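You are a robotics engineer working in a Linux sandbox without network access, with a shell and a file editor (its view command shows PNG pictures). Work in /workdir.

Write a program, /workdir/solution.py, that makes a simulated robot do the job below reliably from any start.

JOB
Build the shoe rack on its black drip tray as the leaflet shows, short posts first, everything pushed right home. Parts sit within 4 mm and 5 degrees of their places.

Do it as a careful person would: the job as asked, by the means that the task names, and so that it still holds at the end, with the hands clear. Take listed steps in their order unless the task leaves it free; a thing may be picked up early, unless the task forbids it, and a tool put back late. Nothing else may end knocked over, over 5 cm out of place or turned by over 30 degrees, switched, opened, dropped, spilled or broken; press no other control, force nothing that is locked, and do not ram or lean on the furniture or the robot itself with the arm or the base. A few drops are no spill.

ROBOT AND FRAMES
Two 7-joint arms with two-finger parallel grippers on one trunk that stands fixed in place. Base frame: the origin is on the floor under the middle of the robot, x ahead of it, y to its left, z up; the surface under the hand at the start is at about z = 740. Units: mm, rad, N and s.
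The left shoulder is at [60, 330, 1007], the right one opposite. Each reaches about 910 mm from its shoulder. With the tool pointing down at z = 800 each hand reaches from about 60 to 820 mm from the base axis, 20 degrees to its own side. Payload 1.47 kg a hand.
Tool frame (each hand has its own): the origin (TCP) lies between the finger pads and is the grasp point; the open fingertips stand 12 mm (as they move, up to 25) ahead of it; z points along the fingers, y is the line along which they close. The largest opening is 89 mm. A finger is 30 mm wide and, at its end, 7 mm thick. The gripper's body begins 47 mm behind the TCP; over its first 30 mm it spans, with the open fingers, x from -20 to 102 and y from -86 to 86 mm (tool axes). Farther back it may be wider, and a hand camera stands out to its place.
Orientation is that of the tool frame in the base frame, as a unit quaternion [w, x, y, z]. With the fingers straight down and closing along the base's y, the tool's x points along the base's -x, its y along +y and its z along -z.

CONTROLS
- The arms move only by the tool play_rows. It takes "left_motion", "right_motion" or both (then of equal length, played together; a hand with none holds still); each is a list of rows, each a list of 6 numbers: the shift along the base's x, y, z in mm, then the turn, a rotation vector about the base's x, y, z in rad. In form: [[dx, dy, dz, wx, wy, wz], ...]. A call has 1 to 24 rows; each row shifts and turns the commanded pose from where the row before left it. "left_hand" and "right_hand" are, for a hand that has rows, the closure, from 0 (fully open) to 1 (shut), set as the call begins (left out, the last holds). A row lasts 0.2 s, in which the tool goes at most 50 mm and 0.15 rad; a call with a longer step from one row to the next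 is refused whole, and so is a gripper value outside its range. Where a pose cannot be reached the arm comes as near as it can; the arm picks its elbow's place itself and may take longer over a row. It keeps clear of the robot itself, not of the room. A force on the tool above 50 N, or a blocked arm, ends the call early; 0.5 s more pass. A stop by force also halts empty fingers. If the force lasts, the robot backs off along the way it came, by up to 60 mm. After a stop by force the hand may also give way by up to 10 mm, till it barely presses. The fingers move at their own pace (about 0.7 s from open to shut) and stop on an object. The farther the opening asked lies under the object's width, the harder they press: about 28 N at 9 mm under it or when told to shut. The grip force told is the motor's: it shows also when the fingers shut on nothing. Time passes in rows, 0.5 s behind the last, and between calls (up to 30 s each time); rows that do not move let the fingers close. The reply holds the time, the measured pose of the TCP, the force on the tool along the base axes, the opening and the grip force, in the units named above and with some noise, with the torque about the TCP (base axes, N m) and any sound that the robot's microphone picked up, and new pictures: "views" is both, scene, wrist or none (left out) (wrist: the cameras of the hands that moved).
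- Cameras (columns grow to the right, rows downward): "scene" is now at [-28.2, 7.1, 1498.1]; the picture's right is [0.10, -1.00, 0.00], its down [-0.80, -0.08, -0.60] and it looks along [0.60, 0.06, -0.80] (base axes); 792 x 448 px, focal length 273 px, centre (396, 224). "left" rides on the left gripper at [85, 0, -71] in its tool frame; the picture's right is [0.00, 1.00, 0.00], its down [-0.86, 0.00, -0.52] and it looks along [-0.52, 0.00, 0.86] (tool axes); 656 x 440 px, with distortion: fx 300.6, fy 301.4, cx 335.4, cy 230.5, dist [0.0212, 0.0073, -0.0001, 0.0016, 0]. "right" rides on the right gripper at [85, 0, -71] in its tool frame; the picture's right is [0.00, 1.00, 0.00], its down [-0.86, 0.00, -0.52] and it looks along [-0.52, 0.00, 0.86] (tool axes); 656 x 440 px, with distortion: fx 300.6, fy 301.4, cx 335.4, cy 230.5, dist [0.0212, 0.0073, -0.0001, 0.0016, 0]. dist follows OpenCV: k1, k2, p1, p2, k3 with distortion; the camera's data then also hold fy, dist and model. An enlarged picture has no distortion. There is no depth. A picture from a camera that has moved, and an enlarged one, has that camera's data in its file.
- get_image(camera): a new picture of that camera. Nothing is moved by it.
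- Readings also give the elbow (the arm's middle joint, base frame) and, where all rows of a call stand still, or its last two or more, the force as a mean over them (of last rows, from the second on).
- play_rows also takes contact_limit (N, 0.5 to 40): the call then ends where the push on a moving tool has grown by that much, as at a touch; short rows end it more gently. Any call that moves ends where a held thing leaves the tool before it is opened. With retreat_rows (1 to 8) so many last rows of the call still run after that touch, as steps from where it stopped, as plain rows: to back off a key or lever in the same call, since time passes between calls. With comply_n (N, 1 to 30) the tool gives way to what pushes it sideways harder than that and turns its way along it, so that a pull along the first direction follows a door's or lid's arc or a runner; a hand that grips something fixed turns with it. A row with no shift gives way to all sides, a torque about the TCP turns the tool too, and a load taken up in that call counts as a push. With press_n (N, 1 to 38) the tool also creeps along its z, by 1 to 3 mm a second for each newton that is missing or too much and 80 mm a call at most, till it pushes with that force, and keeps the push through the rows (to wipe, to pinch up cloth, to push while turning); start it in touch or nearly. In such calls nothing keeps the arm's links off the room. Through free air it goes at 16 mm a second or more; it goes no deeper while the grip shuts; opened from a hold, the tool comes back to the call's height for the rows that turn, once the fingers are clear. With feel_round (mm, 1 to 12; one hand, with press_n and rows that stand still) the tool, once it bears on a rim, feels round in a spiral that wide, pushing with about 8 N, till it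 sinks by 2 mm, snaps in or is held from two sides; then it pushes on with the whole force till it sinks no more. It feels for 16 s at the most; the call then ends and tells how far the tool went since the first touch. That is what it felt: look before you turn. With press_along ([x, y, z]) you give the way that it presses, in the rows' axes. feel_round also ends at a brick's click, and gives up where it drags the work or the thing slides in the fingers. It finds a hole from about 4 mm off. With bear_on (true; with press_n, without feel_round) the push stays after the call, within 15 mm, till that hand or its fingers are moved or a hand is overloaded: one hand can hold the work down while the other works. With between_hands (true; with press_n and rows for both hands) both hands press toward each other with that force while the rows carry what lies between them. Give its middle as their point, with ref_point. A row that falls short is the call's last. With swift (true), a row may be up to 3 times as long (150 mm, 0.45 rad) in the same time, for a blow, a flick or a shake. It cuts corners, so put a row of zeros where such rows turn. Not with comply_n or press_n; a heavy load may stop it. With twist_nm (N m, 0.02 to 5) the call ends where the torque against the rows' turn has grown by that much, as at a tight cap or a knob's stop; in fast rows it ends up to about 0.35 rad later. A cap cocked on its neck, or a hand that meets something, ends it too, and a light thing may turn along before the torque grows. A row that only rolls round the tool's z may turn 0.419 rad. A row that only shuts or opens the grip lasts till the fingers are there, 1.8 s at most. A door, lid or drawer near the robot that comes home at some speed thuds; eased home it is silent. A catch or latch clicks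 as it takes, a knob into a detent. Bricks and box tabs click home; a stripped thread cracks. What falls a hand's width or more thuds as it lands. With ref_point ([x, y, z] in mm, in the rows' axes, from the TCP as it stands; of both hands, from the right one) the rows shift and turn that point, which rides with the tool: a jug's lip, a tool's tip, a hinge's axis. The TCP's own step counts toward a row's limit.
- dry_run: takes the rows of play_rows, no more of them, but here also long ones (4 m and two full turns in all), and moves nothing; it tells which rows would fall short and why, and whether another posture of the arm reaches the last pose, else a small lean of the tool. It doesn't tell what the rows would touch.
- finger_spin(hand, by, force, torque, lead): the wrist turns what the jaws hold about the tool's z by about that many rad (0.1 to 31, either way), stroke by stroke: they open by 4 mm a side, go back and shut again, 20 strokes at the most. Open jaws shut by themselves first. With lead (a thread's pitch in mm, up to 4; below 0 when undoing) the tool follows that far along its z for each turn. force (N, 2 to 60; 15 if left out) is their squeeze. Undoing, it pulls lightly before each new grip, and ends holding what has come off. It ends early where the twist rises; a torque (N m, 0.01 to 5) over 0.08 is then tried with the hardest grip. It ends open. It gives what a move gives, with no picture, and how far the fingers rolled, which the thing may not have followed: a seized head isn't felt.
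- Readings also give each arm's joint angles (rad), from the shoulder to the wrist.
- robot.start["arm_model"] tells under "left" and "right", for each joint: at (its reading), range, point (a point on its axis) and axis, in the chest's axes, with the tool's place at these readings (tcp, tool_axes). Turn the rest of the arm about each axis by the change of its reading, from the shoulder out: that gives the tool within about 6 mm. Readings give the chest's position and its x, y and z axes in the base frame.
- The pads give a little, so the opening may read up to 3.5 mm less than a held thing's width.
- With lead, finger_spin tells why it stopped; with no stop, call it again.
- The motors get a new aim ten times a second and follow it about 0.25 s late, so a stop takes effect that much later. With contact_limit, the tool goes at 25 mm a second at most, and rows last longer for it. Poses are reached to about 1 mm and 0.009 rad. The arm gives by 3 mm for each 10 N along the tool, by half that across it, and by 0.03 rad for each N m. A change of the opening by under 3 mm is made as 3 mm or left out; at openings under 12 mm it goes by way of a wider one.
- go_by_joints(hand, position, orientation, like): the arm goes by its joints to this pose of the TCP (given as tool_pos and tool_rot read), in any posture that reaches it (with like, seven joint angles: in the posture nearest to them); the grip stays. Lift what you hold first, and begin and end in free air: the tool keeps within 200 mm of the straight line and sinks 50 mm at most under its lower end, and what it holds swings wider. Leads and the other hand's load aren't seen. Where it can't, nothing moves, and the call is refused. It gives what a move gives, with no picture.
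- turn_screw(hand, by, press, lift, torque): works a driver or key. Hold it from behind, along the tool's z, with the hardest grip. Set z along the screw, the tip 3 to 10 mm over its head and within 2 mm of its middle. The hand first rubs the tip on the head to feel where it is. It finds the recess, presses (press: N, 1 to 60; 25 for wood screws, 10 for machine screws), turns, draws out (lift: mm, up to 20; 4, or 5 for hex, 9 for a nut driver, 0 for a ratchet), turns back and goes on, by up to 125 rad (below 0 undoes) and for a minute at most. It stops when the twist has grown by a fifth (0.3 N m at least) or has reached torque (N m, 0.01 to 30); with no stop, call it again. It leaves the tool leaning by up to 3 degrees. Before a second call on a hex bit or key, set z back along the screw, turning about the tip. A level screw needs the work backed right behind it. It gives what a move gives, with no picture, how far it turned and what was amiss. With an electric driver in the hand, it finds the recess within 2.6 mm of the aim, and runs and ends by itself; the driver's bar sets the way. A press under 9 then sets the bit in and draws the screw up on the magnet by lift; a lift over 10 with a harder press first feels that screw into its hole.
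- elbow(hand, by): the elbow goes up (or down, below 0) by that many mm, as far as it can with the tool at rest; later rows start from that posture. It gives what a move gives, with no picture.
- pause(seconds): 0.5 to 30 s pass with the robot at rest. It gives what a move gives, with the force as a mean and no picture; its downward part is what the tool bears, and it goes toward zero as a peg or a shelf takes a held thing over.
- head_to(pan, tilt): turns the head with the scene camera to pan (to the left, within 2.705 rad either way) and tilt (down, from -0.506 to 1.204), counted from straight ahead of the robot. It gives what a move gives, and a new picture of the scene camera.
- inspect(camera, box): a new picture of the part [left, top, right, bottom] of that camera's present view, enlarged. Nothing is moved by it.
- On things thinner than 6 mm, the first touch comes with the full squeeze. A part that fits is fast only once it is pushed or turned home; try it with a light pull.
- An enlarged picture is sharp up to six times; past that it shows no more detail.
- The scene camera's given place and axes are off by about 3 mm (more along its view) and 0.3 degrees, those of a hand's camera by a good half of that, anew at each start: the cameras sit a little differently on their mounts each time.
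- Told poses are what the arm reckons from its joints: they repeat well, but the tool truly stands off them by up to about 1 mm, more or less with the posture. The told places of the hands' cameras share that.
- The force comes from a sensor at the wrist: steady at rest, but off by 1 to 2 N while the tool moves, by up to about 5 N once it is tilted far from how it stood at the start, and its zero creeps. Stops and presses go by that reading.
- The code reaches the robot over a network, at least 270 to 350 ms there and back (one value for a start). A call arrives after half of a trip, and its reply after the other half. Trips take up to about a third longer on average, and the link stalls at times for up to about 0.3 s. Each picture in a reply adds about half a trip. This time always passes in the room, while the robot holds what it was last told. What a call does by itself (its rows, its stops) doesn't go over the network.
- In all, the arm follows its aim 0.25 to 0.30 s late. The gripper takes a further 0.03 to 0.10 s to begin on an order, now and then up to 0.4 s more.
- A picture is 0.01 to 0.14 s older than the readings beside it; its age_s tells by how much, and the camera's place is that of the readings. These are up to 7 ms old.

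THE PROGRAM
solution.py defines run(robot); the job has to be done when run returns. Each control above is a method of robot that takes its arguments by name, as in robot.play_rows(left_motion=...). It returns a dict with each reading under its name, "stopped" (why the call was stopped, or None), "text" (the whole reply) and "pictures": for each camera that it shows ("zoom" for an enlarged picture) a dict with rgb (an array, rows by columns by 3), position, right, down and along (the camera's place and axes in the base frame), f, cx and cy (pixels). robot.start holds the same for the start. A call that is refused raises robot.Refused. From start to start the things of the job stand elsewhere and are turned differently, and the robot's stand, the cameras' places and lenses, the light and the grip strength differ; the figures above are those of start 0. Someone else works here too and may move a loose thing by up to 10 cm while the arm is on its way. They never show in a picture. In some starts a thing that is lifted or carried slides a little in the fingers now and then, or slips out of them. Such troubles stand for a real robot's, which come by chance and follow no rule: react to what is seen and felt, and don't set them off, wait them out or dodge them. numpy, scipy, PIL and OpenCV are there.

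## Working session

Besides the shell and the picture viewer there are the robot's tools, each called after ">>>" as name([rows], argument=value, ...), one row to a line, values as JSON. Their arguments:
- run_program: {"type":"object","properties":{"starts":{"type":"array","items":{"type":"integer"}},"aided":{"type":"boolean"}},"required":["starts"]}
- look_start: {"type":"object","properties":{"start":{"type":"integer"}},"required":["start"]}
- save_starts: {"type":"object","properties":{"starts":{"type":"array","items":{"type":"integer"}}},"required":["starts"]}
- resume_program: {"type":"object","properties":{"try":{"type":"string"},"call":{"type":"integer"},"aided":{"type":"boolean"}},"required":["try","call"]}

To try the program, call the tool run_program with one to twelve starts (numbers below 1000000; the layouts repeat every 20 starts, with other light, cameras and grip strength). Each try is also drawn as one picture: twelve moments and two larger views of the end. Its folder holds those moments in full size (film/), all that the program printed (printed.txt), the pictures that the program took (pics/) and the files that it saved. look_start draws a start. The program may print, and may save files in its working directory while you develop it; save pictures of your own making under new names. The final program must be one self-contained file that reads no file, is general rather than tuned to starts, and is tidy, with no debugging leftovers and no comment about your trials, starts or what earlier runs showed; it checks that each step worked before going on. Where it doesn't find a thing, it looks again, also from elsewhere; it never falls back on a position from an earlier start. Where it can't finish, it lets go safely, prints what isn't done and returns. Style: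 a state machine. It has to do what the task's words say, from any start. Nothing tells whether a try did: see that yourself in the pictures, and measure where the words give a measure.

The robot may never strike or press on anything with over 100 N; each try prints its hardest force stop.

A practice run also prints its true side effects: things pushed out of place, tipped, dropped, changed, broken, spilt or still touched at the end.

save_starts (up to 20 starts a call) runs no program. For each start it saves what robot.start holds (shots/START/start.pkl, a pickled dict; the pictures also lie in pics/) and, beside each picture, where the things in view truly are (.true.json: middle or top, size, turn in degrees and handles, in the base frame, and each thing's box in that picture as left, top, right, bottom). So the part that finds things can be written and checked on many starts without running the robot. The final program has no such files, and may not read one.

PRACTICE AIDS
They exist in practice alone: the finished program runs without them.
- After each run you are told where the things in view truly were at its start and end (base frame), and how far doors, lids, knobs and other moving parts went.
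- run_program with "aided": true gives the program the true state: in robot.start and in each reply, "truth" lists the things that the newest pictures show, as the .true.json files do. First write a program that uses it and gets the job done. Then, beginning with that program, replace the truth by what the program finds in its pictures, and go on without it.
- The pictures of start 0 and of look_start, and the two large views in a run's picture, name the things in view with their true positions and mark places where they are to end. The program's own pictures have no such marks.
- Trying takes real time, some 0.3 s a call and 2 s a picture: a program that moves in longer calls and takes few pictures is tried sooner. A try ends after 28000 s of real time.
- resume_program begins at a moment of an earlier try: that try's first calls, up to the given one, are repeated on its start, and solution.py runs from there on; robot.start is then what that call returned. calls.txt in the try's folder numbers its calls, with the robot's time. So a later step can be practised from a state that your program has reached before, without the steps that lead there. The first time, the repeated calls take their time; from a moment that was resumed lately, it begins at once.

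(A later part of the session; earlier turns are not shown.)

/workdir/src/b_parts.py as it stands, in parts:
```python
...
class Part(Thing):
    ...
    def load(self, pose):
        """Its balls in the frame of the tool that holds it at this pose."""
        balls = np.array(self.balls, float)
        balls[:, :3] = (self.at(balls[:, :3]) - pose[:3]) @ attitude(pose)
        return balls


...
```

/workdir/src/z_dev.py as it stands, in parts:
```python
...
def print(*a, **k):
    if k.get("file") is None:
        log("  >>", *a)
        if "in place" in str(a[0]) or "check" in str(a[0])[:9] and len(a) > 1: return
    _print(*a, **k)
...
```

>>> run_program(starts=[9,12,11,15,16,0,2,17], aided=true)

```text
start 9: the program ran to its end; ended at 1167 s after 671 calls; force stops 0; side effects: none; picture: runs/018_start9/film.png
truly, at the start (base frame, mm): rack drip tray middle [645.0, 98.0, 754.0], turned -94.0 degrees; short post middle [422.0, 121.0, 775.0], turned -90.0 degrees; short post middle [422.0, 76.0, 775.0], turned -90.0 degrees; short post middle [422.0, 32.0, 775.0], turned -90.0 degrees; short post middle [422.0, -13.0, 775.0], turned -90.0 degrees; side rail middle [686.0, 338.0, 762.0], turned 81.0 degrees; side rail middle [671.0, 459.0, 762.0], turned 79.0 degrees; shelf tube middle [608.0, -149.0, 760.0], turned 2.0 degrees; shelf tube middle [609.0, -192.0, 760.0], turned 2.0 degrees; shelf tube middle [611.0, -235.0, 760.0], turned 2.0 degrees; long post middle [422.0, 299.0, 815.0], turned -90.0 degrees; long post middle [422.0, 254.0, 815.0], turned -90.0 degrees; long post middle [422.0, 210.0, 815.0], turned -90.0 degrees; long post middle [422.0, 165.0, 815.0], turned -90.0 degrees; side rail middle [654.0, 645.0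, 762.0], turned -96.0 degrees; side rail middle [672.0, 565.0, 762.0], turned -88.0 degrees
truly, at the end (base frame, mm): rack drip tray middle [646.0, 97.0, 754.0], turned -94.0 degrees; short post middle [558.0, 263.0, 779.0], turned -79.0 degrees; short post middle [538.0, -57.0, 779.0], turned -109.0 degrees; short post middle [754.0, 251.0, 779.0], turned -34.0 degrees; short post middle [734.0, -69.0, 779.0], turned -109.0 degrees; side rail middle [637.0, -58.0, 816.0], turned 86.0 degrees; side rail middle [637.0, -59.0, 970.0], turned 87.0 degrees; shelf tube middle [586.0, 98.0, 974.0], turned 86.0 degrees; shelf tube middle [646.0, 95.0, 974.0], turned 86.0 degrees; shelf tube middle [706.0, 92.0, 974.0], turned 86.0 degrees; long post middle [754.0, 250.0, 893.0], turned -49.0 degrees; long post middle [734.0, -69.0, 893.0], turned -138.0 degrees; long post middle [558.0, 262.0, 893.0], turned -64.0 degrees; long post middle [539.0, -58.0, 893.0], turned -108.0 degrees; side rail middle [656.0, 250.0, 970.0], turned -94.0 degrees; side rail middle [656.0, 251.0, 816.0], turned -94.0 degrees
The rack is built.
clock 1166.8 calls 671

start 12: the program ran to its end; ended at 1308 s after 724 calls; force stops 0; side effects: none; picture: runs/018_start12/film.png
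truly, at the start (base frame, mm): rack drip tray middle [670.0, 11.0, 754.0], turned -87.0 degrees; short post middle [468.0, 104.0, 775.0], turned -88.0 degrees; short post middle [470.0, 60.0, 775.0], turned -88.0 degrees; short post middle [472.0, 15.0, 775.0], turned -88.0 degrees; short post middle [473.0, -29.0, 775.0], turned -88.0 degrees; side rail middle [655.0, 246.0, 762.0], turned -86.0 degrees; side rail middle [631.0, 314.0, 762.0], turned -88.0 degrees; shelf tube middle [676.0, -277.0, 760.0], turned 18.0 degrees; shelf tube middle [689.0, -318.0, 760.0], turned 18.0 degrees; shelf tube middle [702.0, -359.0, 760.0], turned 18.0 degrees; long post middle [461.0, 282.0, 815.0], turned -88.0 degrees; long post middle [462.0, 238.0, 815.0], turned -88.0 degrees; long post middle [464.0, 193.0, 815.0], turned -88.0 degrees; long post middle [466.0, 149.0, 815.0], turned -88.0 degrees; side rail middle [631.0, 385.0, 762.0], turned -87.0 degrees; side rail middle [556.0, 513.0, 762.0], turned -129.0 degrees
truly, at the end (base frame, mm): rack drip tray middle [670.0, 10.0, 754.0], turned -87.0 degrees; short post middle [580.0, -154.0, 779.0], turned -115.0 degrees; short post middle [565.0, 165.0, 779.0], turned -86.0 degrees; short post middle [761.0, 174.0, 779.0], turned -41.0 degrees; short post middle [776.0, -145.0, 779.0], turned -115.0 degrees; side rail middle [663.0, 165.0, 816.0], turned -87.0 degrees; side rail middle [678.0, -145.0, 970.0], turned 93.0 degrees; shelf tube middle [731.0, 12.0, 820.0], turned 93.0 degrees; shelf tube middle [671.0, 10.0, 820.0], turned 93.0 degrees; shelf tube middle [671.0, 9.0, 974.0], turned 93.0 degrees; long post middle [565.0, 165.0, 893.0], turned -100.0 degrees; long post middle [776.0, -145.0, 893.0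], turned -145.0 degrees; long post middle [761.0, 173.0, 893.0], turned -40.0 degrees; long post middle [580.0, -154.0, 893.0], turned -115.0 degrees; side rail middle [678.0, -145.0, 816.0], turned 93.0 degrees; side rail middle [664.0, 164.0, 970.0], turned -88.0 degrees
The rack is built.
clock 1308.0 calls 724

start 11: the program ran to its end; ended at 1199 s after 676 calls; force stops 0; side effects: none; picture: runs/018_start11/film.png
truly, at the start (base frame, mm): rack drip tray middle [590.0, 40.0, 754.0], turned -88.0 degrees; short post middle [400.0, 95.0, 775.0], turned -85.0 degrees; short post middle [404.0, 50.0, 775.0], turned -85.0 degrees; short post middle [408.0, 6.0, 775.0], turned -85.0 degrees; short post middle [412.0, -38.0, 775.0], turned -85.0 degrees; side rail middle [600.0, 276.0, 762.0], turned -81.0 degrees; side rail middle [591.0, 346.0, 762.0], turned -90.0 degrees; shelf tube middle [580.0, -201.0, 760.0], turned -5.0 degrees; shelf tube middle [577.0, -243.0, 760.0], turned -5.0 degrees; shelf tube middle [573.0, -286.0, 760.0], turned -5.0 degrees; long post middle [384.0, 272.0, 815.0], turned -85.0 degrees; long post middle [388.0, 228.0, 815.0], turned -85.0 degrees; long post middle [392.0, 183.0, 815.0], turned -85.0 degrees; long post middle [396.0, 139.0, 815.0], turned -85.0 degrees; side rail middle [601.0, 449.0, 762.0], turned -82.0 degrees; side rail middle [676.0, 565.0, 762.0], turned -102.0 degrees
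truly, at the end (base frame, mm): rack drip tray middle [590.0, 39.0, 754.0], turned -88.0 degrees; short post middle [486.0, 195.0, 779.0], turned -68.0 degrees; short post middle [695.0, -117.0, 779.0], turned -129.0 degrees; short post middle [499.0, -125.0, 779.0], turned -83.0 degrees; short post middle [682.0, 203.0, 779.0], turned -54.0 degrees; side rail middle [596.0, -116.0, 816.0], turned 92.0 degrees; side rail middle [596.0, -117.0, 970.0], turned 93.0 degrees; shelf tube middle [531.0, 35.0, 974.0], turned 92.0 degrees; shelf tube middle [591.0, 38.0, 974.0], turned 92.0 degrees; shelf tube middle [650.0, 41.0, 974.0], turned 92.0 degrees; long post middle [694.0, -117.0, 893.0], turned -142.0 degrees; long post middle [499.0, -126.0, 893.0], turned -142.0 degrees; long post middle [487.0, 194.0, 893.0], turned -98.0 degrees; long post middle [683.0, 202.0, 893.0], turned -37.0 degrees; side rail middle [585.0, 194.0, 816.0], turned -88.0 degrees; side rail middle [585.0, 193.0, 970.0], turned -88.0 degrees
The rack is built.
clock 1198.4 calls 676

start 15: the program ran to its end; ended at 1230 s after 710 calls; force stops 0; side effects: none; picture: runs/018_start15/film.png
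truly, at the start (base frame, mm): rack drip tray middle [582.0, 102.0, 754.0], turned -89.0 degrees; short post middle [394.0, 178.0, 775.0], turned -91.0 degrees; short post middle [393.0, 134.0, 775.0], turned -91.0 degrees; short post middle [392.0, 89.0, 775.0], turned -91.0 degrees; short post middle [392.0, 45.0, 775.0], turned -91.0 degrees; side rail middle [587.0, 343.0, 762.0], turned -91.0 degrees; side rail middle [595.0, 415.0, 762.0], turned -89.0 degrees; shelf tube middle [582.0, -155.0, 760.0], turned -3.0 degrees; shelf tube middle [580.0, -198.0, 760.0], turned -3.0 degrees; shelf tube middle [577.0, -241.0, 760.0], turned -3.0 degrees; long post middle [397.0, 356.0, 815.0], turned -91.0 degrees; long post middle [396.0, 312.0, 815.0], turned -91.0 degrees; long post middle [395.0, 267.0, 815.0], turned -91.0 degrees; long post middle [395.0, 223.0, 815.0], turned -91.0 degrees; side rail middle [526.0, 474.0, 762.0], turned -89.0 degrees; side rail middle [522.0, 615.0, 762.0], turned 51.0 degrees
truly, at the end (base frame, mm): rack drip tray middle [582.0, 102.0, 754.0], turned -89.0 degrees; short post middle [487.0, -59.0, 779.0], turned -90.0 degrees; short post middle [482.0, 261.0, 779.0], turned -61.0 degrees; side rail middle [580.0, 257.0, 816.0], turned -89.0 degrees; side rail middle [580.0, 257.0, 970.0], turned -89.0 degrees; shelf tube middle [583.0, 102.0, 820.0], turned 91.0 degrees; shelf tube middle [642.0, 104.0, 974.0], turned 91.0 degrees; shelf tube middle [523.0, 100.0, 974.0], turned 91.0 degrees; long post middle [678.0, 263.0, 893.0], turned -44.0 degrees; long post middle [482.0, 261.0, 893.0], turned -60.0 degrees; long post middle [683.0, -56.0, 893.0], turned -151.0 degrees; long post middle [487.0, -59.0, 893.0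], turned -120.0 degrees; side rail middle [585.0, -53.0, 970.0], turned 91.0 degrees; side rail middle [585.0, -53.0, 816.0], turned 91.0 degrees; shelf tube middle [582.0, 102.0, 974.0], turned 91.0 degrees; shelf tube middle [522.0, 102.0, 820.0], turned 91.0 degrees
fetch: nothing is to be seen where expected at [696. 423. 784.]
The rack is built.
clock 1230.0 calls 710

start 16: the program ran to its end; ended at 1558 s after 859 calls; force stops 0; side effects: none; picture: runs/018_start16/film.png
truly, at the start (base frame, mm): rack drip tray middle [586.0, 95.0, 754.0], turned -88.0 degrees; short post middle [336.0, 69.0, 775.0], turned -84.0 degrees; short post middle [340.0, 25.0, 775.0], turned -84.0 degrees; short post middle [345.0, -20.0, 775.0], turned -84.0 degrees; short post middle [350.0, -64.0, 775.0], turned -84.0 degrees; side rail middle [572.0, 339.0, 762.0], turned -101.0 degrees; side rail middle [516.0, 425.0, 762.0], turned -89.0 degrees; shelf tube middle [465.0, -156.0, 760.0], turned 8.0 degrees; shelf tube middle [471.0, -199.0, 760.0], turned 8.0 degrees; shelf tube middle [477.0, -241.0, 760.0], turned 8.0 degrees; long post middle [317.0, 246.0, 815.0], turned -84.0 degrees; long post middle [322.0, 202.0, 815.0], turned -84.0 degrees; long post middle [326.0, 157.0, 815.0], turned -84.0 degrees; long post middle [331.0, 113.0, 815.0], turned -84.0 degrees; side rail middle [543.0, 497.0, 762.0], turned -79.0 degrees; side rail middle [477.0, 644.0, 762.0], turned -113.0 degrees
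truly, at the end (base frame, mm): rack drip tray middle [586.0, 93.0, 754.0], turned -88.0 degrees; short post middle [482.0, 249.0, 779.0], turned -66.0 degrees; short post middle [678.0, 257.0, 779.0], turned -39.0 degrees; short post middle [495.0, -71.0, 779.0], turned -84.0 degrees; side rail middle [581.0, 248.0, 816.0], turned -88.0 degrees; side rail middle [593.0, -62.0, 970.0], turned 92.0 degrees; shelf tube middle [646.0, 94.0, 974.0], turned -88.0 degrees; shelf tube middle [527.0, 89.0, 974.0], turned 92.0 degrees; shelf tube middle [587.0, 92.0, 974.0], turned 92.0 degrees; long post middle [691.0, -63.0, 893.0], turned -141.0 degrees; long post middle [495.0, -71.0, 893.0], turned -127.0 degrees; long post middle [483.0, 248.0, 893.0], turned -96.0 degrees; long post middle [679.0, 256.0, 893.0], turned -21.0 degrees; side rail middle [581.0, 247.0, 970.0], turned -88.0 degrees; side rail middle [592.0, -62.0, 816.0], turned 92.0 degrees; shelf tube middle [527.0, 90.0, 820.0], turned 92.0 degrees
aim: nothing is to be seen where expected at [690. -65. 814.]
aim: nothing is to be seen where expected at [690. -65. 814.]
fetch: nothing is to be seen where expected at [616. 429. 784.]
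The rack is built.
clock 1557.9 calls 859

start 0: the program ran to its end; ended at 1316 s after 720 calls; force stops 0; side effects: none; picture: runs/018_start0/film.png
truly, at the start (base frame, mm): rack drip tray middle [579.0, 95.0, 754.0], turned -92.0 degrees; short post middle [371.0, 180.0, 775.0], turned -91.0 degrees; short post middle [370.0, 135.0, 775.0], turned -91.0 degrees; short post middle [369.0, 91.0, 775.0], turned -91.0 degrees; short post middle [368.0, 46.0, 775.0], turned -91.0 degrees; side rail middle [535.0, 351.0, 762.0], turned -86.0 degrees; side rail middle [624.0, 427.0, 762.0], turned -86.0 degrees; shelf tube middle [570.0, -181.0, 760.0], turned 11.0 degrees; shelf tube middle [579.0, -224.0, 760.0], turned 11.0 degrees; shelf tube middle [587.0, -266.0, 760.0], turned 11.0 degrees; long post middle [375.0, 358.0, 815.0], turned -91.0 degrees; long post middle [374.0, 313.0, 815.0], turned -91.0 degrees; long post middle [373.0, 269.0, 815.0], turned -91.0 degrees; long post middle [372.0, 224.0, 815.0], turned -91.0 degrees; side rail middle [494.0, 492.0, 762.0], turned -92.0 degrees; side rail middle [575.0, 609.0, 762.0], turned -128.0 degrees
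truly, at the end (base frame, mm): rack drip tray middle [581.0, 96.0, 754.0], turned -92.0 degrees; short post middle [490.0, 259.0, 779.0], turned -77.0 degrees; short post middle [477.0, -60.0, 779.0], turned -109.0 degrees; side rail middle [576.0, -60.0, 970.0], turned 88.0 degrees; side rail middle [588.0, 251.0, 816.0], turned -92.0 degrees; shelf tube middle [521.0, 97.0, 974.0], turned 88.0 degrees; shelf tube middle [581.0, 95.0, 974.0], turned 88.0 degrees; shelf tube middle [642.0, 93.0, 974.0], turned 88.0 degrees; long post middle [490.0, 259.0, 893.0], turned -49.0 degrees; long post middle [477.0, -61.0, 893.0], turned -109.0 degrees; long post middle [673.0, -68.0, 893.0], turned -138.0 degrees; long post middle [686.0, 251.0, 893.0], turned -19.0 degrees; side rail middle [588.0, 250.0, 970.0], turned -92.0 degrees; side rail middle [576.0, -59.0, 816.0], turned 88.0 degrees; shelf tube middle [521.0, 98.0, 820.0], turned 88.0 degrees; shelf tube middle [581.0, 95.0, 820.0], turned 88.0 degrees
fetch: nothing is to be seen where expected at [396. 503. 784.]
The rack is built.
clock 1316.1 calls 720

start 2: the program ran to its end; ended at 1331 s after 720 calls; force stops 0; side effects: none; picture: runs/018_start2/film.png
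truly, at the start (base frame, mm): rack drip tray middle [485.0, 169.0, 754.0], turned -95.0 degrees; short post middle [294.0, 212.0, 775.0], turned -94.0 degrees; short post middle [291.0, 168.0, 775.0], turned -94.0 degrees; short post middle [288.0, 123.0, 775.0], turned -94.0 degrees; short post middle [284.0, 79.0, 775.0], turned -94.0 degrees; side rail middle [482.0, 395.0, 762.0], turned -90.0 degrees; side rail middle [645.0, 456.0, 762.0], turned -88.0 degrees; shelf tube middle [481.0, -112.0, 760.0], turned -24.0 degrees; shelf tube middle [464.0, -151.0, 760.0], turned -24.0 degrees; shelf tube middle [446.0, -190.0, 760.0], turned -24.0 degrees; long post middle [306.0, 390.0, 815.0], turned -94.0 degrees; long post middle [303.0, 345.0, 815.0], turned -94.0 degrees; long post middle [300.0, 301.0, 815.0], turned -94.0 degrees; long post middle [297.0, 256.0, 815.0], turned -94.0 degrees; side rail middle [437.0, 515.0, 762.0], turned 90.0 degrees; side rail middle [506.0, 643.0, 762.0], turned -62.0 degrees
truly, at the end (base frame, mm): rack drip tray middle [485.0, 169.0, 754.0], turned -95.0 degrees; short post middle [402.0, 338.0, 779.0], turned -160.0 degrees; short post middle [373.0, 19.0, 779.0], turned -98.0 degrees; short post middle [568.0, 1.0, 779.0], turned -115.0 degrees; short post middle [597.0, 320.0, 779.0], turned 5.0 degrees; side rail middle [499.0, 325.0, 816.0], turned -95.0 degrees; side rail middle [471.0, 15.0, 816.0], turned 85.0 degrees; shelf tube middle [545.0, 165.0, 820.0], turned 85.0 degrees; shelf tube middle [485.0, 170.0, 820.0], turned 85.0 degrees; shelf tube middle [426.0, 176.0, 820.0], turned 85.0 degrees; long post middle [597.0, 320.0, 893.0], turned -25.0 degrees; long post middle [402.0, 338.0, 893.0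], turned -115.0 degrees; long post middle [568.0, 2.0, 893.0], turned -145.0 degrees; long post middle [373.0, 19.0, 893.0], turned -114.0 degrees; side rail middle [471.0, 16.0, 970.0], turned 85.0 degrees; side rail middle [499.0, 324.0, 970.0], turned -95.0 degrees
fetch: nothing is to be seen where expected at [589. 694. 784.]
The rack is built.
clock 1330.6 calls 720

start 17: the program ran to its end; ended at 1811 s after 981 calls; force stops 0; side effects: none; picture: runs/018_start17/film.png
truly, at the start (base frame, mm): rack drip tray middle [499.0, 63.0, 754.0], turned -83.0 degrees; short post middle [275.0, 124.0, 775.0], turned -89.0 degrees; short post middle [275.0, 79.0, 775.0], turned -89.0 degrees; short post middle [276.0, 35.0, 775.0], turned -89.0 degrees; short post middle [277.0, -10.0, 775.0], turned -89.0 degrees; side rail middle [487.0, 304.0, 762.0], turned -90.0 degrees; side rail middle [303.0, 508.0, 762.0], turned 25.0 degrees; shelf tube middle [474.0, -222.0, 760.0], turned -17.0 degrees; shelf tube middle [461.0, -263.0, 760.0], turned -17.0 degrees; shelf tube middle [448.0, -304.0, 760.0], turned -17.0 degrees; long post middle [272.0, 302.0, 815.0], turned -89.0 degrees; long post middle [273.0, 257.0, 815.0], turned -89.0 degrees; long post middle [274.0, 213.0, 815.0], turned -89.0 degrees; long post middle [274.0, 168.0, 815.0], turned -89.0 degrees; side rail middle [510.0, 420.0, 762.0], turned -67.0 degrees; side rail middle [637.0, 547.0, 762.0], turned 71.0 degrees
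truly, at the end (base frame, mm): rack drip tray middle [481.0, 47.0, 754.0], turned -89.0 degrees; short post middle [381.0, 206.0, 779.0], turned -164.0 degrees; short post middle [582.0, -111.0, 779.0], turned -136.0 degrees; short post middle [386.0, -114.0, 779.0], turned -120.0 degrees; short post middle [577.0, 209.0, 779.0], turned -43.0 degrees; side rail middle [479.0, 202.0, 816.0], turned -89.0 degrees; side rail middle [303.0, 508.0, 762.0], turned 25.0 degrees; shelf tube middle [474.0, -223.0, 760.0], turned -17.0 degrees; shelf tube middle [461.0, -264.0, 760.0], turned -17.0 degrees; shelf tube middle [448.0, -304.0, 760.0], turned -17.0 degrees; long post middle [272.0, 302.0, 815.0], turned -89.0 degrees; long post middle [273.0, 257.0, 815.0], turned -89.0 degrees; long post middle [274.0, 213.0, 815.0], turned -89.0 degrees; long post middle [274.0, 168.0, 815.0], turned -89.0 degrees; side rail middle [510.0, 420.0, 762.0], turned -67.0 degrees; side rail middle [484.0, -108.0, 816.0], turned 91.0 degrees
aim: nothing is to be seen where expected at [ 415. -107.  814.]
fetch: nothing is to be seen where expected at [545. 570. 784.]
fetch: nothing is to be seen where expected at [ 206. -402.  760.]
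fetch: nothing is to be seen where expected at [ 544. -468.  760.]
fetch: nothing is to be seen where expected at [ 233. -330.  760.]
fetch: nothing is to be seen where expected at [ 193. -318.  760.]
fetch: nothing is to be seen where expected at [ 542. -468.  760.]
fetch: the left arm fell short of its goal
fetch: the left arm fell short of its goal
fetch: nothing is to be seen where expected at [ 239. -332.  760.]
fetch: nothing is to be seen where expected at [ 247. -334.  760.]
fetch: nothing is to be seen where expected at [ 239. -332.  760.]
fetch: nothing is to be seen where expected at [ 199. -320.  760.]
fetch: nothing is to be seen where expected at [ 185. -310.  760.]
Not done: lower far tube, lower middle tube, lower near tube, far right long post, far left long post, near right long post, near left long post, upper right rail, upper left rail, upper far tube, upper middle tube, upper near tube, top tier upright
clock 1810.6 calls 981
```

```bash
cd /workdir; cat sl.sh; python3 fin.py runs/018_start{9,12,11,15,16,0,2} 2>&1 | cut -c1-200; python3 jumps.py runs/018_start* | cut -c1-200 | head -60
```

```text
#!/bin/bash
# compact log
grep -v -E "^   (side rail|shelf tube)|  cal |not found.*890|^  posts|>> .*in place|\] (plan|calibrate|count_posts|seat|check|aim|fetch)|>> (aim|fetch|check|seat):" "$1" | sed -E "s/stop=stopped in row [0-9]+ \((left|right) hand\): //; s/the force on the tool changed by as much as was asked;?/TOUCH/; s/play_rows //; s/stop=None//; s/'contact_limit'/cl/; s/'press_n'/p/; s/'feel_round'/feel/; s/Hold\(flip=/H(/; s/Spin\(turn=/S(/g; s/(tilt|offset|roll)=//g; s/it sank and bears again, or is held from two.*/SANK/; s/ T \[[^]]*\]//; s/, /,/g" | cut -c1-170
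runs/018_start9 frsp:1,1,0/0 flsp:-1,1,0/0 nrsp:1,-1,0/0 nlsp:-1,-1,0/0 lrr:2,0,0/0 llr:-1,-1,0/0 frlp:1,1,0/0 fllp:-1,0,0/0 nrlp:2,-2,0/1 nllp:-1,-2,0/0 urr:2,-1,0/0 ulr:-1,-2,0/1 uft:0,-1,0/ umt:0,-
runs/018_start12 frsp:0,0,0/0 flsp:1,-1,0/0 nrsp:0,1,0/0 nlsp:1,0,0/0 lrr:0,0,0/0 llr:1,0,0/0 lft:1,-1,0/ lmt:1,0,0/ frlp:0,0,0/0 fllp:1,-2,0/1 nrlp:0,1,0/0 nllp:1,0,0/0 urr:0,0,0/0 ulr:2,-1,0/1 umt:1
runs/018_start11 frsp:1,0,0/0 flsp:0,1,0/0 nrsp:1,-1,0/0 nlsp:0,0,0/0 lrr:1,0,0/0 llr:0,0,0/0 frlp:0,0,0/0 fllp:1,0,0/0 nrlp:1,-2,0/1 nllp:0,-1,0/0 urr:1,-1,0/0 ulr:0,-1,0/1 uft:0,0,0/ umt:1,-1,0/ unt
runs/018_start15 frsp:0,0,0/0 flsp:1,0,0/0 nrsp:0,1,0/0 nlsp:1,1,0/0 lrr:0,0,0/0 llr:1,0,0/0 lmt:1,0,0/ frlp:0,0,0/0 fllp:1,-1,0/0 nrlp:0,1,0/0 nllp:1,1,0/0 urr:0,0,0/0 ulr:1,0,0/0 uft:0,1,0/ unt:1,-1
runs/018_start16 frsp:0,0,0/0 flsp:0,1,0/0 nrsp:1,-1,0/0 nlsp:0,0,0/0 lrr:1,0,0/0 llr:0,0,0/0 frlp:1,0,0/0 fllp:1,0,0/0 nrlp:1,-1,0/0 nllp:0,-1,0/0 urr:2,0,0/0 ulr:0,-1,0/1 uft:0,-1,0/ umt:1,-1,0/ unt
runs/018_start0 frsp:0,-1,0/0 flsp:0,0,0/0 nrsp:0,0,0/0 nlsp:1,0,0/0 lrr:0,0,0/0 llr:2,0,0/0 frlp:0,-1,0/0 fllp:2,-1,0/0 nrlp:0,-1,0/0 nllp:1,0,0/0 urr:0,-1,0/0 ulr:2,-1,0/1 uft:1,-1,0/ umt:0,-1,0/ un
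runs/018_start2 frsp:-1,0,0/0 flsp:0,0,0/0 nrsp:-1,1,0/0 nlsp:1,1,0/0 lrr:-1,1,0/0 llr:0,1,0/0 lft:0,1,0/ lmt:0,1,0/ lnt:1,2,0/ frlp:-1,1,0/0 fllp:0,0,0/0 nrlp:-1,1,0/0 nllp:1,1,0/0 urr:-1,2,0/1 ulr:0
runs/018_start0
   MOVED#525 fetch side rail [494.0, 492.0, 762.0] [26.0, -58.0, 0.0] yaw -92.0>-93.0
runs/018_start11
runs/018_start12
   slide#203 seat side rail [3.0, 1.0, 1.0] tilt1
runs/018_start15
   MOVED#514 fetch side rail [595.0, 415.0, 762.0] [-6.0, 83.0, 0.0] yaw -89.0>-88.0
runs/018_start16
   MOVED#621 fetch side rail [517.0, 423.0, 762.0] [43.0, -52.0, 0.0] yaw -89.0>-88.0
runs/018_start17
   MOVED#195 aim rack drip tray [498.0, 63.0, 754.0] [-22.0, -16.0, 0.0] yaw -83.0>-90.0
   MOVED#195 aim short post [614.0, -85.0, 779.0] [-41.0, -29.0, 0.0] yaw -129.0>-136.0
   MOVED#195 aim short post [419.0, -108.0, 779.0] [-42.0, -4.0, 0.0] yaw -114.0>-121.0
   MOVED#195 aim short post [577.0, 233.0, 779.0] [-2.0, -26.0, 0.0] yaw -38.0>-45.0
   MOVED#200 put_back short post [573.0, -114.0, 779.0] [9.0, 3.0, 0.0] yaw -136.0>-135.0
   MOVED#256 fetch side rail [641.0, 546.0, 762.0] [59.0, -49.0, 0.0] yaw 71.0>72.0
runs/018_start2
   slide#196 aim side rail [-2.0, 1.0, 2.0] tilt0
   slide#238 seat side rail [-2.0, 0.0, 2.0] tilt1
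   slide#354 aim shelf tube [-1.0, 2.0, 2.0] tilt6
   MOVED#522 fetch side rail [506.0, 643.0, 762.0] [-76.0, -30.0, 0.0] yaw -62.0>-62.0
   slide#572 seat side rail [-3.0, -0.0, 3.0] tilt0
runs/018_start9
```

```bash
cd /workdir; grep -n -E "^\[|TROUBLE|  tray|shelf tube|side rail|move" runs/018_start17/log.txt | cut -c1-190 | sed -n 1,110p
```

```text
1:[0s #0] survey
2:  tray [496.0, 62.0, 740.0] 6.0 holder [276.0, 144.0, 740.0] -90.0 edge 673.0
3:   side rail [506.0, 424.0, 762.0] 204.0 0.88
4:   side rail [484.0, 308.0, 762.0] 180.0 0.86
5:   side rail [296.0, 504.0, 762.0] 294.0 0.83
6:   side rail [634.0, 538.0, 762.0] 342.0 0.72
7:   shelf tube [420.0, -386.0, 760.0] -18.0 0.65
8:   shelf tube [406.0, -426.0, 760.0] -18.0 0.64
9:   shelf tube [458.0, -262.0, 760.0] -18.0 0.62
10:   shelf tube [472.0, -222.0, 760.0] -16.5 0.61
11:   shelf tube [432.0, -344.0, 760.0] -18.0 0.56
12:   shelf tube [446.0, -304.0, 760.0] -18.0 0.54
13:[44s #24] calibrate
30:[120s #59] count_posts
31:    #63 elbow 64: [-8.0, -570.1, 1170.1] -> [-47.0, 495.0, 1230.1] moved [-0.5, 960.3, 0.6, -0.2, -0.1, -0.1] 1.7s
37:[152s #79] plan
38:  move far right short post right Hold(flip=0, tilt=22, offset=0) [273.5, 80.6, 775.0] 0 Spin(turn=75, roll=0) -> [610.2, -86.9, 779.0] Spin(turn=30, roll=0) 0.9
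39:[152s #79] fetch
43:[177s #90] aim
45:  tray [499.7, 64.4, 740.0] 6.0 goal [613.9, -84.5, 779.0]
46:[180s #92] seat
51:[190s #97] check
57:[197s #103] plan
58:  move far left short post left Hold(flip=0, tilt=22, offset=0) [275.2, -8.4, 775.0] 0 Spin(turn=285, roll=0) -> [580.4, 233.8, 779.0] Spin(turn=330, roll=0) 0.9
59:[197s #103] fetch
63:[219s #113] aim
65:  tray [495.4, 64.6, 740.0] 6.0 goal [576.2, 234.0, 779.0]
66:[222s #115] seat
71:[232s #120] check
77:[239s #126] plan
78:  move near right short post right Hold(flip=0, tilt=22, offset=0) [274.7, 35.9, 775.0] 0 Spin(turn=75, roll=0) -> [414.7, -104.8, 779.0] Spin(turn=45, roll=0) 0.9
79:[239s #126] fetch
83:[261s #137] aim
85:  tray [500.0, 62.3, 740.0] 6.0 goal [419.2, -107.1, 779.0]
86:[263s #139] seat
93:[279s #146] check
99:[289s #152] plan
100:  move near left short post right Hold(flip=0, tilt=22, offset=0) [272.9, 125.1, 775.0] 0 Spin(turn=135, roll=0) -> [385.8, 211.2, 779.0] Spin(turn=60, roll=0) 1.1
101:[289s #152] fetch
105:[318s #164] aim
107:  tray [495.6, 62.3, 740.0] 6.0 goal [381.4, 211.2, 779.0]
108:[321s #166] seat
114:[333s #172] check
120:[344s #179] plan
121:  move lower right rail left Hold(flip=0, tilt=25, offset=0) [634.0, 538.0, 762.0] 342 Spin(turn=0, roll=0) -> [512.3, -96.8, 816.0] Spin(turn=0, roll=0) 0.3
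122:[344s #179] fetch
124:    #184 elbow 113: [-26.9, 612.0, 970.2] -> [-16.1, 608.9, 1079.0] moved [-0.1, 0.5, 0.2, 0.1, -0.1, -0.0] 2.2s
128:[373s #193] aim
131:  TROUBLE nothing is to be seen where expected at [ 415. -107.  814.]
133:[383s #199] put_back
139:[404s #206] survey
140:  tray [478.0, 48.0, 740.0] 0.0 holder [274.0, 146.0, 740.0] -90.0 edge 675.0
141:   side rail [506.0, 424.0, 762.0] 204.0 0.87
142:   side rail [484.0, 308.0, 762.0] 180.0 0.86
143:   side rail [294.0, 506.0, 762.0] 294.0 0.81
144:   side rail [638.0, 540.0, 762.0] 342.0 0.76
145:   shelf tube [388.0, -436.0, 760.0] -12.0 0.5
146:   shelf tube [402.0, -380.0, 760.0] -16.5 0.41
147:[448s #232] calibrate
150:[448s #232] count_posts
151:    #237 elbow 65: [-4.9, 573.0, 1166.9] -> [-47.2, 494.1, 1231.1] moved [0.2, -0.2, -0.2, 0.0, 0.0, 0.0] 1.8s
157:[482s #253] plan
158:  move lower right rail left Hold(flip=0, tilt=37, offset=0) [638.0, 540.0, 762.0] 342 Spin(turn=0, roll=0) -> [478.0, -112.0, 816.0] Spin(turn=0, roll=0) 0.5
159:[482s #253] fetch
162:  TROUBLE nothing is to be seen where expected at [545. 570. 784.]
164:[495s #259] survey
165:  tray [478.0, 48.0, 740.0] 0.0 holder [276.0, 146.0, 740.0] -90.0 edge 675.0
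166:   side rail [506.0, 424.0, 762.0] 204.0 0.88
167:   side rail [486.0, 308.0, 762.0] 180.0 0.86
168:   side rail [296.0, 506.0, 762.0] 294.0 0.84
169:   side rail [714.0, 476.0, 762.0] 342.0 0.7
170:   shelf tube [358.0, -430.0, 760.0] -10.5 0.5
171:   shelf tube [396.0, -378.0, 760.0] -16.5 0.43
172:[534s #283] calibrate
175:[534s #283] count_posts
176:    #288 elbow 64: [-6.0, -571.1, 1169.1] -> [-47.7, 494.0, 1231.0] moved [0.0, 960.3, -0.1, 0.2, 0.1, -0.1] 1.7s
182:[569s #304] plan
183:  move lower right rail left Hold(flip=0, tilt=12, offset=0) [714.0, 476.0, 762.0] 342 Spin(turn=0, roll=0) -> [478.0, -112.0, 816.0] Spin(turn=0, roll=0) 0.5
184:[569s #304] fetch
189:[596s #318] aim
192:  tray [479.7, 48.6, 740.0] 1.07 goal [482.7, -111.4, 816.0]
193:[606s #323] seat
198:[617s #329] check
206:  truth ('side rail', [1.3, 3.4, 0.0], 91.0, {'tilt': 0})
207:[630s #339] plan
208:  move lower left rail left Hold(flip=180, tilt=25, offset=0) [486.0, 308.0, 762.0] 180 Spin(turn=0, roll=0) -> [476.8, 208.6, 816.0] Spin(turn=0, roll=0) 0.1
209:[630s #339] fetch
214:[661s #353] aim
217:  tray [479.6, 48.3, 740.0] 0.98 goal [476.9, 208.2, 816.0]
218:[669s #358] seat
223:[680s #364] check
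231:  truth ('side rail', [2.1, -6.2, 0.0], -89.0, {'tilt': 0})
232:[695s #374] plan
233:  move lower far tube right Hold(flip=0, tilt=0, offset=0) [358.0, -430.0, 760.0] -10 Spin(turn=0, roll=0) -> [539.6, 49.3, 820.0] Spin(turn=0, roll=0) 1.1
234:[695s #374] fetch
235:    #377 elbow 77: [-5.9, 571.2, 1169.0] -> [-51.9, -468.0, 1246.0] moved [-0.1, -960.3, 0.3, -0.1, 0.1, -0.1] 1.9s
238:  TROUBLE nothing is to be seen where expected at [ 206. -402.  760.]
240:[713s #382] survey
241:  tray [479.6, 48.3, 740.0] 0.9778551173730966 holder [274.0, 144.0, 740.0] -90.0 edge 675.0
242:   side rail [504.0, 424.0, 762.0] 204.0 0.88
243:   side rail [294.0, 508.0, 762.0] 294.0 0.81
244:   shelf tube [382.0, -374.0, 760.0] -16.5 0.45
245:   shelf tube [392.0, -436.0, 760.0] -12.0 0.44
246:[757s #407] calibrate
249:[757s #407] count_posts
250:    #412 elbow 65: [-4.9, 572.1, 1167.9] -> [-46.9, 493.9, 1231.0] moved [-0.1, 0.0, 0.0, 0.1, 0.1, -0.0] 1.8s
256:[791s #428] plan
257:  move lower far tube right Hold(flip=0, tilt=12, offset=0) [392.0, -436.0, 760.0] -12 Spin(turn=0, roll=0) -> [539.6, 49.3, 820.0] Spin(turn=0, roll=0) 0.8
258:[791s #428] fetch
259:    #431 elbow 78: [-6.0, 570.9, 1168.0] -> [-52.0, -469.2, 1245.1] moved [-0.8, -961.0, -0.4, 0.6, -0.5, 0.2] 1.8s
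```

```bash
cd /workdir; sed -n 120,139p runs/018_start17/log.txt | cut -c1-250; sed -n 191,199p runs/018_start17/calls.txt | cut -c1-400; python3 - <<'E'
import pickle, numpy as np
T=pickle.load(open('runs/018_start17/trace.pkl','rb'))
for t in T[185:204]:
    print(t['n'],t['control'],t['hand'],round(t['clock'],1),np.round(t['pose'],1).tolist(),t['gap'],t['force'],t['elbow'],t['joints'])
    for x in t['truth'] or []:
        if 'tray' in x['name'] or ('rail' in x['name'] and x['centre'][2]>770): print('      ',x['name'],x['centre'],x.get('yaw'),x.get('tilt'))
E
```

```text
[344s #179] plan
  move lower right rail left Hold(flip=0, tilt=25, offset=0) [634.0, 538.0, 762.0] 342 Spin(turn=0, roll=0) -> [512.3, -96.8, 816.0] Spin(turn=0, roll=0) 0.3
[344s #179] fetch
    #183 sight [541.7, 574.9, 784.0] off [0.9, 6.7] slant [0.0, -0.04] h 135 score 0.77 tilt 30 pic 49
    #184 elbow 113: [-26.9, 612.0, 970.2] -> [-16.1, 608.9, 1079.0] moved [-0.1, 0.5, 0.2, 0.1, -0.1, -0.0] 2.2s
    #186 sight [727.7, 512.8, 784.0] off [0.5, 5.1] slant [0.01, -0.02] h 135 score 0.77 tilt 30 pic 50
    #191 play_rows {'contact_limit': 6} -> z 779.7 xy [633.7, 553.9] F [-0.5, -1.1, 0.0] T [0.16, -0.09, 0.07] gap 32.6 stop=None rows 5
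  part was [634.7, 543.9, 762.0] 341.5 gap 25.9
[373s #193] aim
    #197 not found [414.8, -107.1, 814.0] score 0.17
    #199 not found [414.8, -107.1, 814.0] score 0.26
  TROUBLE nothing is to be seen where expected at [ 415. -107.  814.]
  >> aim: nothing is to be seen where expected at [ 415. -107.  814.]
[383s #199] put_back
  set_down at [634.3, 553.5, 779.0, 341.5, 25.0, 0.0] shift [188.7, 624.4] yaw -24.5 pinch 0.0
    #203 play_rows {'contact_limit': 2.5} -> z 801.6 xy [635.1, 554.3] F [-0.6, -0.9, -0.7] T [0.14, -0.1, 0.07] gap 25.9 stop=stopped in row 7 (left hand): the force on the tool changed by as much as was asked; the commanded pose now lies on the row
    #204 play_rows {'press_n': 8} -> z 788.5 xy [635.6, 553.1] F [0.6, -1.2, 3.3] T [0.23, 0.24, 0.07] gap 25.9 stop=None rows 12
    #205 play_rows {'press_n': 8} -> z 778.1 xy [636.6, 552.8] F [-0.9, -1.7, 6.8] T [0.25, 0.15, 0.1] gap 25.9 stop=None rows 12
  height -0.9 pose off [2.3, -0.7, -0.9, -0.0, -0.3, 0.2]
[404s #206] survey
191 370.1 s play_rows
192 371.4 s play_rows
193 372.6 s play_rows
194 374.3 s play_rows
195 380.0 s play_rows
196 381.3 s play_rows
197 381.7 s inspect
198 383.2 s play_rows
199 383.6 s inspect
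186 inspect left 359.8 [693.4, 520.8, 813.8, -17.8, 29.8, 0.1] 89.0 None [170.1, 600.8, 1063.0] [-1.36, 1.337, 1.333, 1.707, -1.351, 0.789, -0.026]
       rack drip tray [498.0, 63.0, 754.0] -83.0 0
187 play_rows left 362.1 [692.7, 520.1, 814.2, -18.0, 30.0, 0.1] 32.6 [-0.7, -0.9, -0.3] [170.1, 600.8, 1063.0] [-1.361, 1.337, 1.335, 1.712, -1.354, 0.787, -0.024]
       rack drip tray [498.0, 63.0, 754.0] -83.0 0
188 play_rows left 363.3 [692.4, 520.0, 822.3, -18.0, 30.0, 0.1] 32.6 [-0.8, -1.3, -0.3] [168.9, 601.0, 1067.0] [-1.367, 1.325, 1.346, 1.714, -1.339, 0.796, -0.028]
       rack drip tray [498.0, 63.0, 754.0] -83.0 0
189 play_rows left 365.4 [635.0, 553.2, 822.6, -18.8, 25.0, -0.1] 32.6 [-0.6, -0.8, -0.2] [124.0, 611.0, 1080.1] [-1.527, 1.286, 1.386, 1.831, -1.292, 0.89, -0.098]
       rack drip tray [498.0, 63.0, 754.0] -83.0 0
190 play_rows left 367.4 [633.6, 553.7, 822.9, -18.3, 25.0, -0.1] 32.6 [-0.6, -1.0, -0.1] [123.1, 611.1, 1080.9] [-1.532, 1.283, 1.384, 1.836, -1.293, 0.887, -0.087]
       rack drip tray [498.0, 63.0, 754.0] -83.0 0
191 play_rows left 370.1 [633.7, 553.9, 779.7, -18.3, 25.0, -0.1] 32.6 [-0.5, -1.1, 0.0] [129.1, 614.0, 1061.9] [-1.508, 1.337, 1.311, 1.827, -1.367, 0.829, -0.073]
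       rack drip tray [498.0, 63.0, 754.0] -83.0 0
192 play_rows left 371.4 [633.6, 553.8, 778.7, -18.3, 25.0, -0.1] 25.9 [-0.7, -0.9, -0.1] [129.1, 614.0, 1061.9] [-1.508, 1.337, 1.309, 1.827, -1.368, 0.827, -0.073]
       rack drip tray [498.0, 63.0, 754.0] -83.0 0
193 play_rows left 372.6 [634.2, 553.9, 797.7, -18.2, 25.0, -0.1] 25.9 [-0.6, -0.8, -0.6] [127.0, 612.9, 1071.0] [-1.515, 1.309, 1.337, 1.831, -1.33, 0.85, -0.08]
       rack drip tray [498.0, 63.0, 754.0] -83.0 0
       side rail [638.0, 548.0, 781.0] 72.0 0
194 play_rows left 374.3 [633.5, 553.9, 871.0, -18.3, 25.0, -0.1] 25.9 [-1.0, -0.5, -0.7] [118.3, 606.9, 1099.8] [-1.55, 1.23, 1.47, 1.826, -1.215, 0.96, -0.105]
       rack drip tray [498.0, 63.0, 754.0] -83.0 0
       side rail [637.0, 548.0, 854.0] 72.0 0
195 play_rows left 380.0 [395.1, -145.2, 870.0, 5.5, 24.9, -0.0] 25.9 [-0.2, -1.2, -0.6] [289.9, 260.2, 1181.9] [0.082, 0.887, 1.316, 1.831, -1.365, 1.337, 1.925]
       rack drip tray [476.0, 47.0, 754.0] -90.0 0
       side rail [401.0, -149.0, 853.0] 96.0 13
196 play_rows left 381.3 [379.5, -156.1, 870.1, 5.8, 24.9, -0.1] 25.9 [-0.5, -1.4, -0.8] [287.0, 249.2, 1181.9] [0.131, 0.885, 1.306, 1.815, -1.353, 1.353, 1.957]
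       rack drip tray [476.0, 47.0, 754.0] -90.0 0
       side rail [385.0, -160.0, 853.0] 96.0 13
197 inspect left 381.3 [379.5, -156.1, 870.1, 5.8, 24.9, -0.1] 25.9 None [287.0, 249.2, 1181.9] [0.131, 0.885, 1.306, 1.815, -1.353, 1.353, 1.957]
       rack drip tray [476.0, 47.0, 754.0] -90.0 0
       side rail [385.0, -160.0, 853.0] 96.0 13
198 play_rows left 383.2 [360.1, -156.4, 865.9, 6.0, 25.5, 0.2] 25.9 [-0.2, -1.4, -0.9] [282.1, 245.0, 1185.9] [0.15, 0.867, 1.304, 1.848, -1.347, 1.354, 2.004]
       rack drip tray [476.0, 47.0, 754.0] -90.0 0
       side rail [366.0, -160.0, 849.0] 96.0 13
199 inspect left 383.2 [360.1, -156.4, 865.9, 6.0, 25.5, 0.2] 25.9 None [282.1, 245.0, 1185.9] [0.15, 0.867, 1.304, 1.848, -1.347, 1.354, 2.004]
       rack drip tray [476.0, 47.0, 754.0] -90.0 0
       side rail [366.0, -160.0, 849.0] 96.0 13
200 play_rows left 389.6 [639.1, 533.6, 868.5, -17.5, 24.9, 0.1] 25.9 [-0.5, -0.9, -0.5] [126.1, 603.1, 1105.1] [-1.522, 1.208, 1.454, 1.848, -1.23, 0.934, -0.044]
       rack drip tray [481.0, 47.0, 754.0] -89.0 0
       side rail [643.0, 527.0, 851.0] 72.0 12
201 play_rows left 390.9 [633.6, 552.5, 868.7, -18.4, 24.8, 0.0] 25.9 [-0.6, -1.0, -0.9] [118.9, 605.9, 1103.1] [-1.546, 1.216, 1.456, 1.829, -1.206, 0.946, -0.108]
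       rack drip tray [481.0, 47.0, 754.0] -89.0 0
       side rail [638.0, 546.0, 851.0] 72.0 12
202 play_rows left 392.1 [634.6, 553.9, 867.8, -18.4, 24.9, 0.1] 25.9 [-0.6, -1.0, -0.6] [120.0, 606.0, 1101.8] [-1.543, 1.22, 1.454, 1.824, -1.204, 0.946, -0.113]
       rack drip tray [481.0, 47.0, 754.0] -89.0 0
       side rail [638.0, 547.0, 851.0] 72.0 12
203 play_rows left 396.0 [635.1, 554.3, 801.6, -18.4, 24.8, 0.0] 25.9 [-0.6, -0.9, -0.7] [128.1, 612.1, 1073.0] [-1.513, 1.302, 1.344, 1.826, -1.321, 0.859, -0.089]
       rack drip tray [481.0, 47.0, 754.0] -89.0 0
       side rail [639.0, 548.0, 784.0] 72.0 12
204 play_rows left 399.4 [635.6, 553.1, 788.5, -18.5, 24.4, 0.0] 25.9 [0.6, -1.2, 3.3] [132.0, 612.0, 1070.0] [-1.497, 1.309, 1.316, 1.819, -1.333, 0.841, -0.084]
       rack drip tray [481.0, 47.0, 754.0] -89.0 0
       side rail [640.0, 547.0, 772.0] 71.0 5
```

View /workdir/runs/018_start17/film.png

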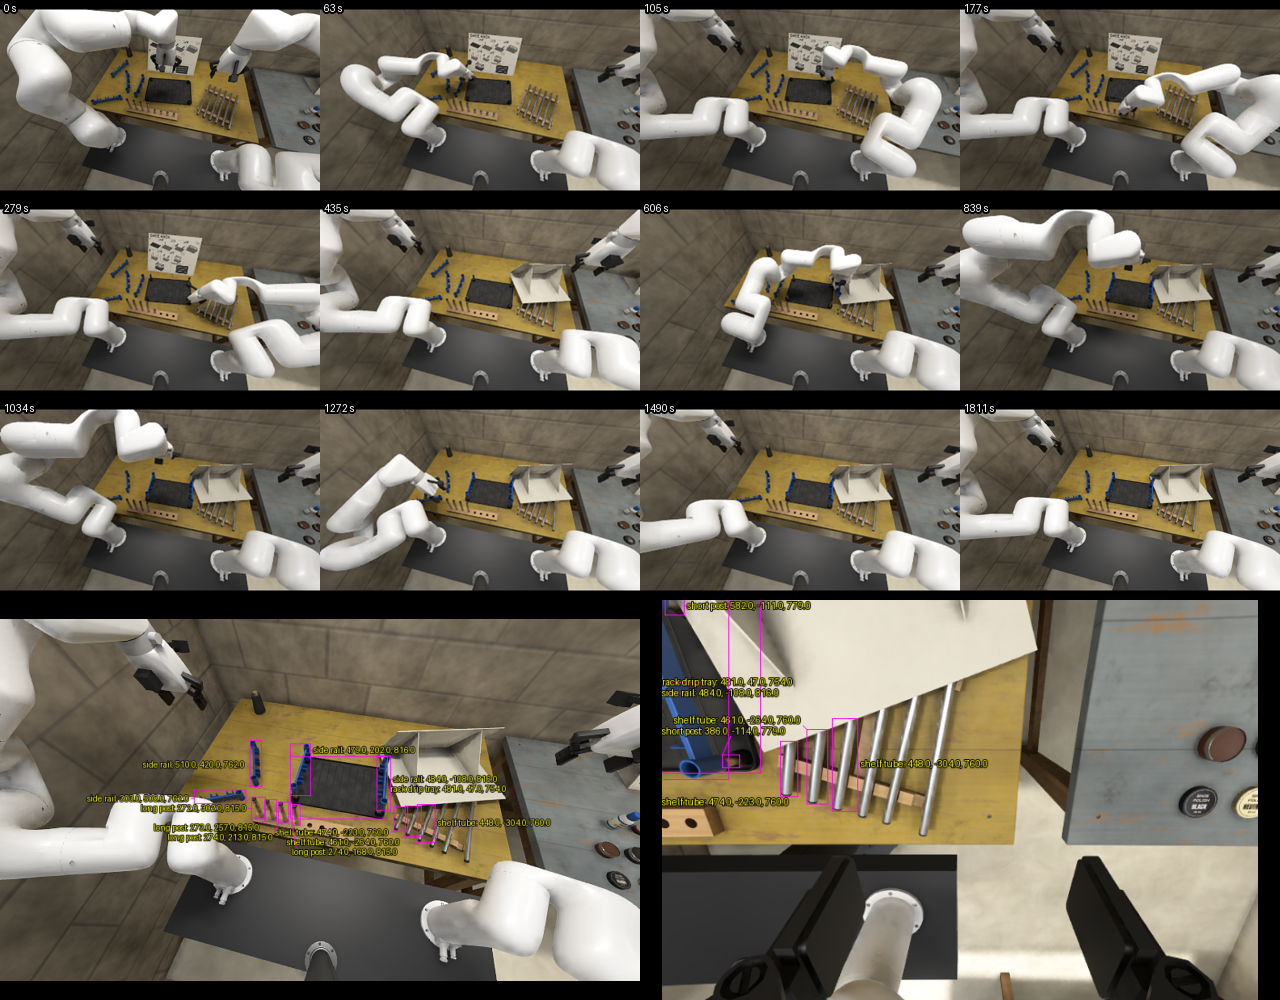

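```bash
cd /workdir; ls shots | tr '\n' ' '; ls shots/17 shots/17/pics; python3 - <<'E'
import json,glob,collections
for s in range(20):
    names={}
    for f in glob.glob(f'shots/{s}/pics/*.true.json'):
        d=json.load(open(f))
        L=d if isinstance(d,list) else d.get('things',d)
        for t in L:
            if not any(k in t['name'] for k in ('post','rail','tube')): names[t['name']]=(t.get('centre') or t.get('top'),t.get('size'),t.get('yaw'))
    print(s,names)
E
```

```text
0 1 10 11 12 13 14 15 16 17 18 19 2 3 4 5 6 7 8 9 shots/17:
pics
start.pkl

shots/17/pics:
000_left.json
000_left.png
000_left.true.json
000_right.json
000_right.png
000_right.true.json
000_scene.json
000_scene.png
000_scene.true.json
0 {'rack drip tray': ([579.0, 95.0, 754.0], [365.0, 240.0, 28.0], -92.0)}
1 {'rack drip tray': ([535.0, 3.0, 754.0], [365.0, 240.0, 28.0], -96.0)}
2 {'rack drip tray': ([485.0, 169.0, 754.0], [365.0, 240.0, 28.0], -95.0)}
3 {'rack drip tray': ([531.0, 7.0, 754.0], [365.0, 240.0, 28.0], -87.0)}
4 {'rack drip tray': ([617.0, 64.0, 754.0], [365.0, 240.0, 28.0], -88.0)}
5 {'rack drip tray': ([687.0, 124.0, 754.0], [365.0, 240.0, 28.0], -91.0)}
6 {'rack drip tray': ([592.0, 162.0, 754.0], [365.0, 240.0, 28.0], -90.0)}
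7 {'rack drip tray': ([658.0, 167.0, 754.0], [365.0, 240.0, 28.0], -96.0)}
8 {'rack drip tray': ([635.0, 88.0, 754.0], [365.0, 240.0, 28.0], -91.0)}
9 {'rack drip tray': ([645.0, 98.0, 754.0], [365.0, 240.0, 28.0], -94.0)}
10 {'rack drip tray': ([675.0, 4.0, 754.0], [365.0, 240.0, 28.0], -89.0)}
11 {'rack drip tray': ([590.0, 40.0, 754.0], [365.0, 240.0, 28.0], -88.0)}
12 {'rack drip tray': ([670.0, 11.0, 754.0], [365.0, 240.0, 28.0], -87.0)}
13 {'rack drip tray': ([530.0, 42.0, 754.0], [365.0, 240.0, 28.0], -88.0)}
14 {'rack drip tray': ([551.0, 53.0, 754.0], [365.0, 240.0, 28.0], -92.0)}
15 {'rack drip tray': ([582.0, 102.0, 754.0], [365.0, 240.0, 28.0], -89.0)}
16 {'rack drip tray': ([586.0, 95.0, 754.0], [365.0, 240.0, 28.0], -88.0)}
17 {'rack drip tray': ([499.0, 63.0, 754.0], [365.0, 240.0, 28.0], -83.0)}
18 {'rack drip tray': ([610.0, 160.0, 754.0], [365.0, 240.0, 28.0], -97.0)}
19 {'rack drip tray': ([554.0, 10.0, 754.0], [365.0, 240.0, 28.0], -77.0)}
```

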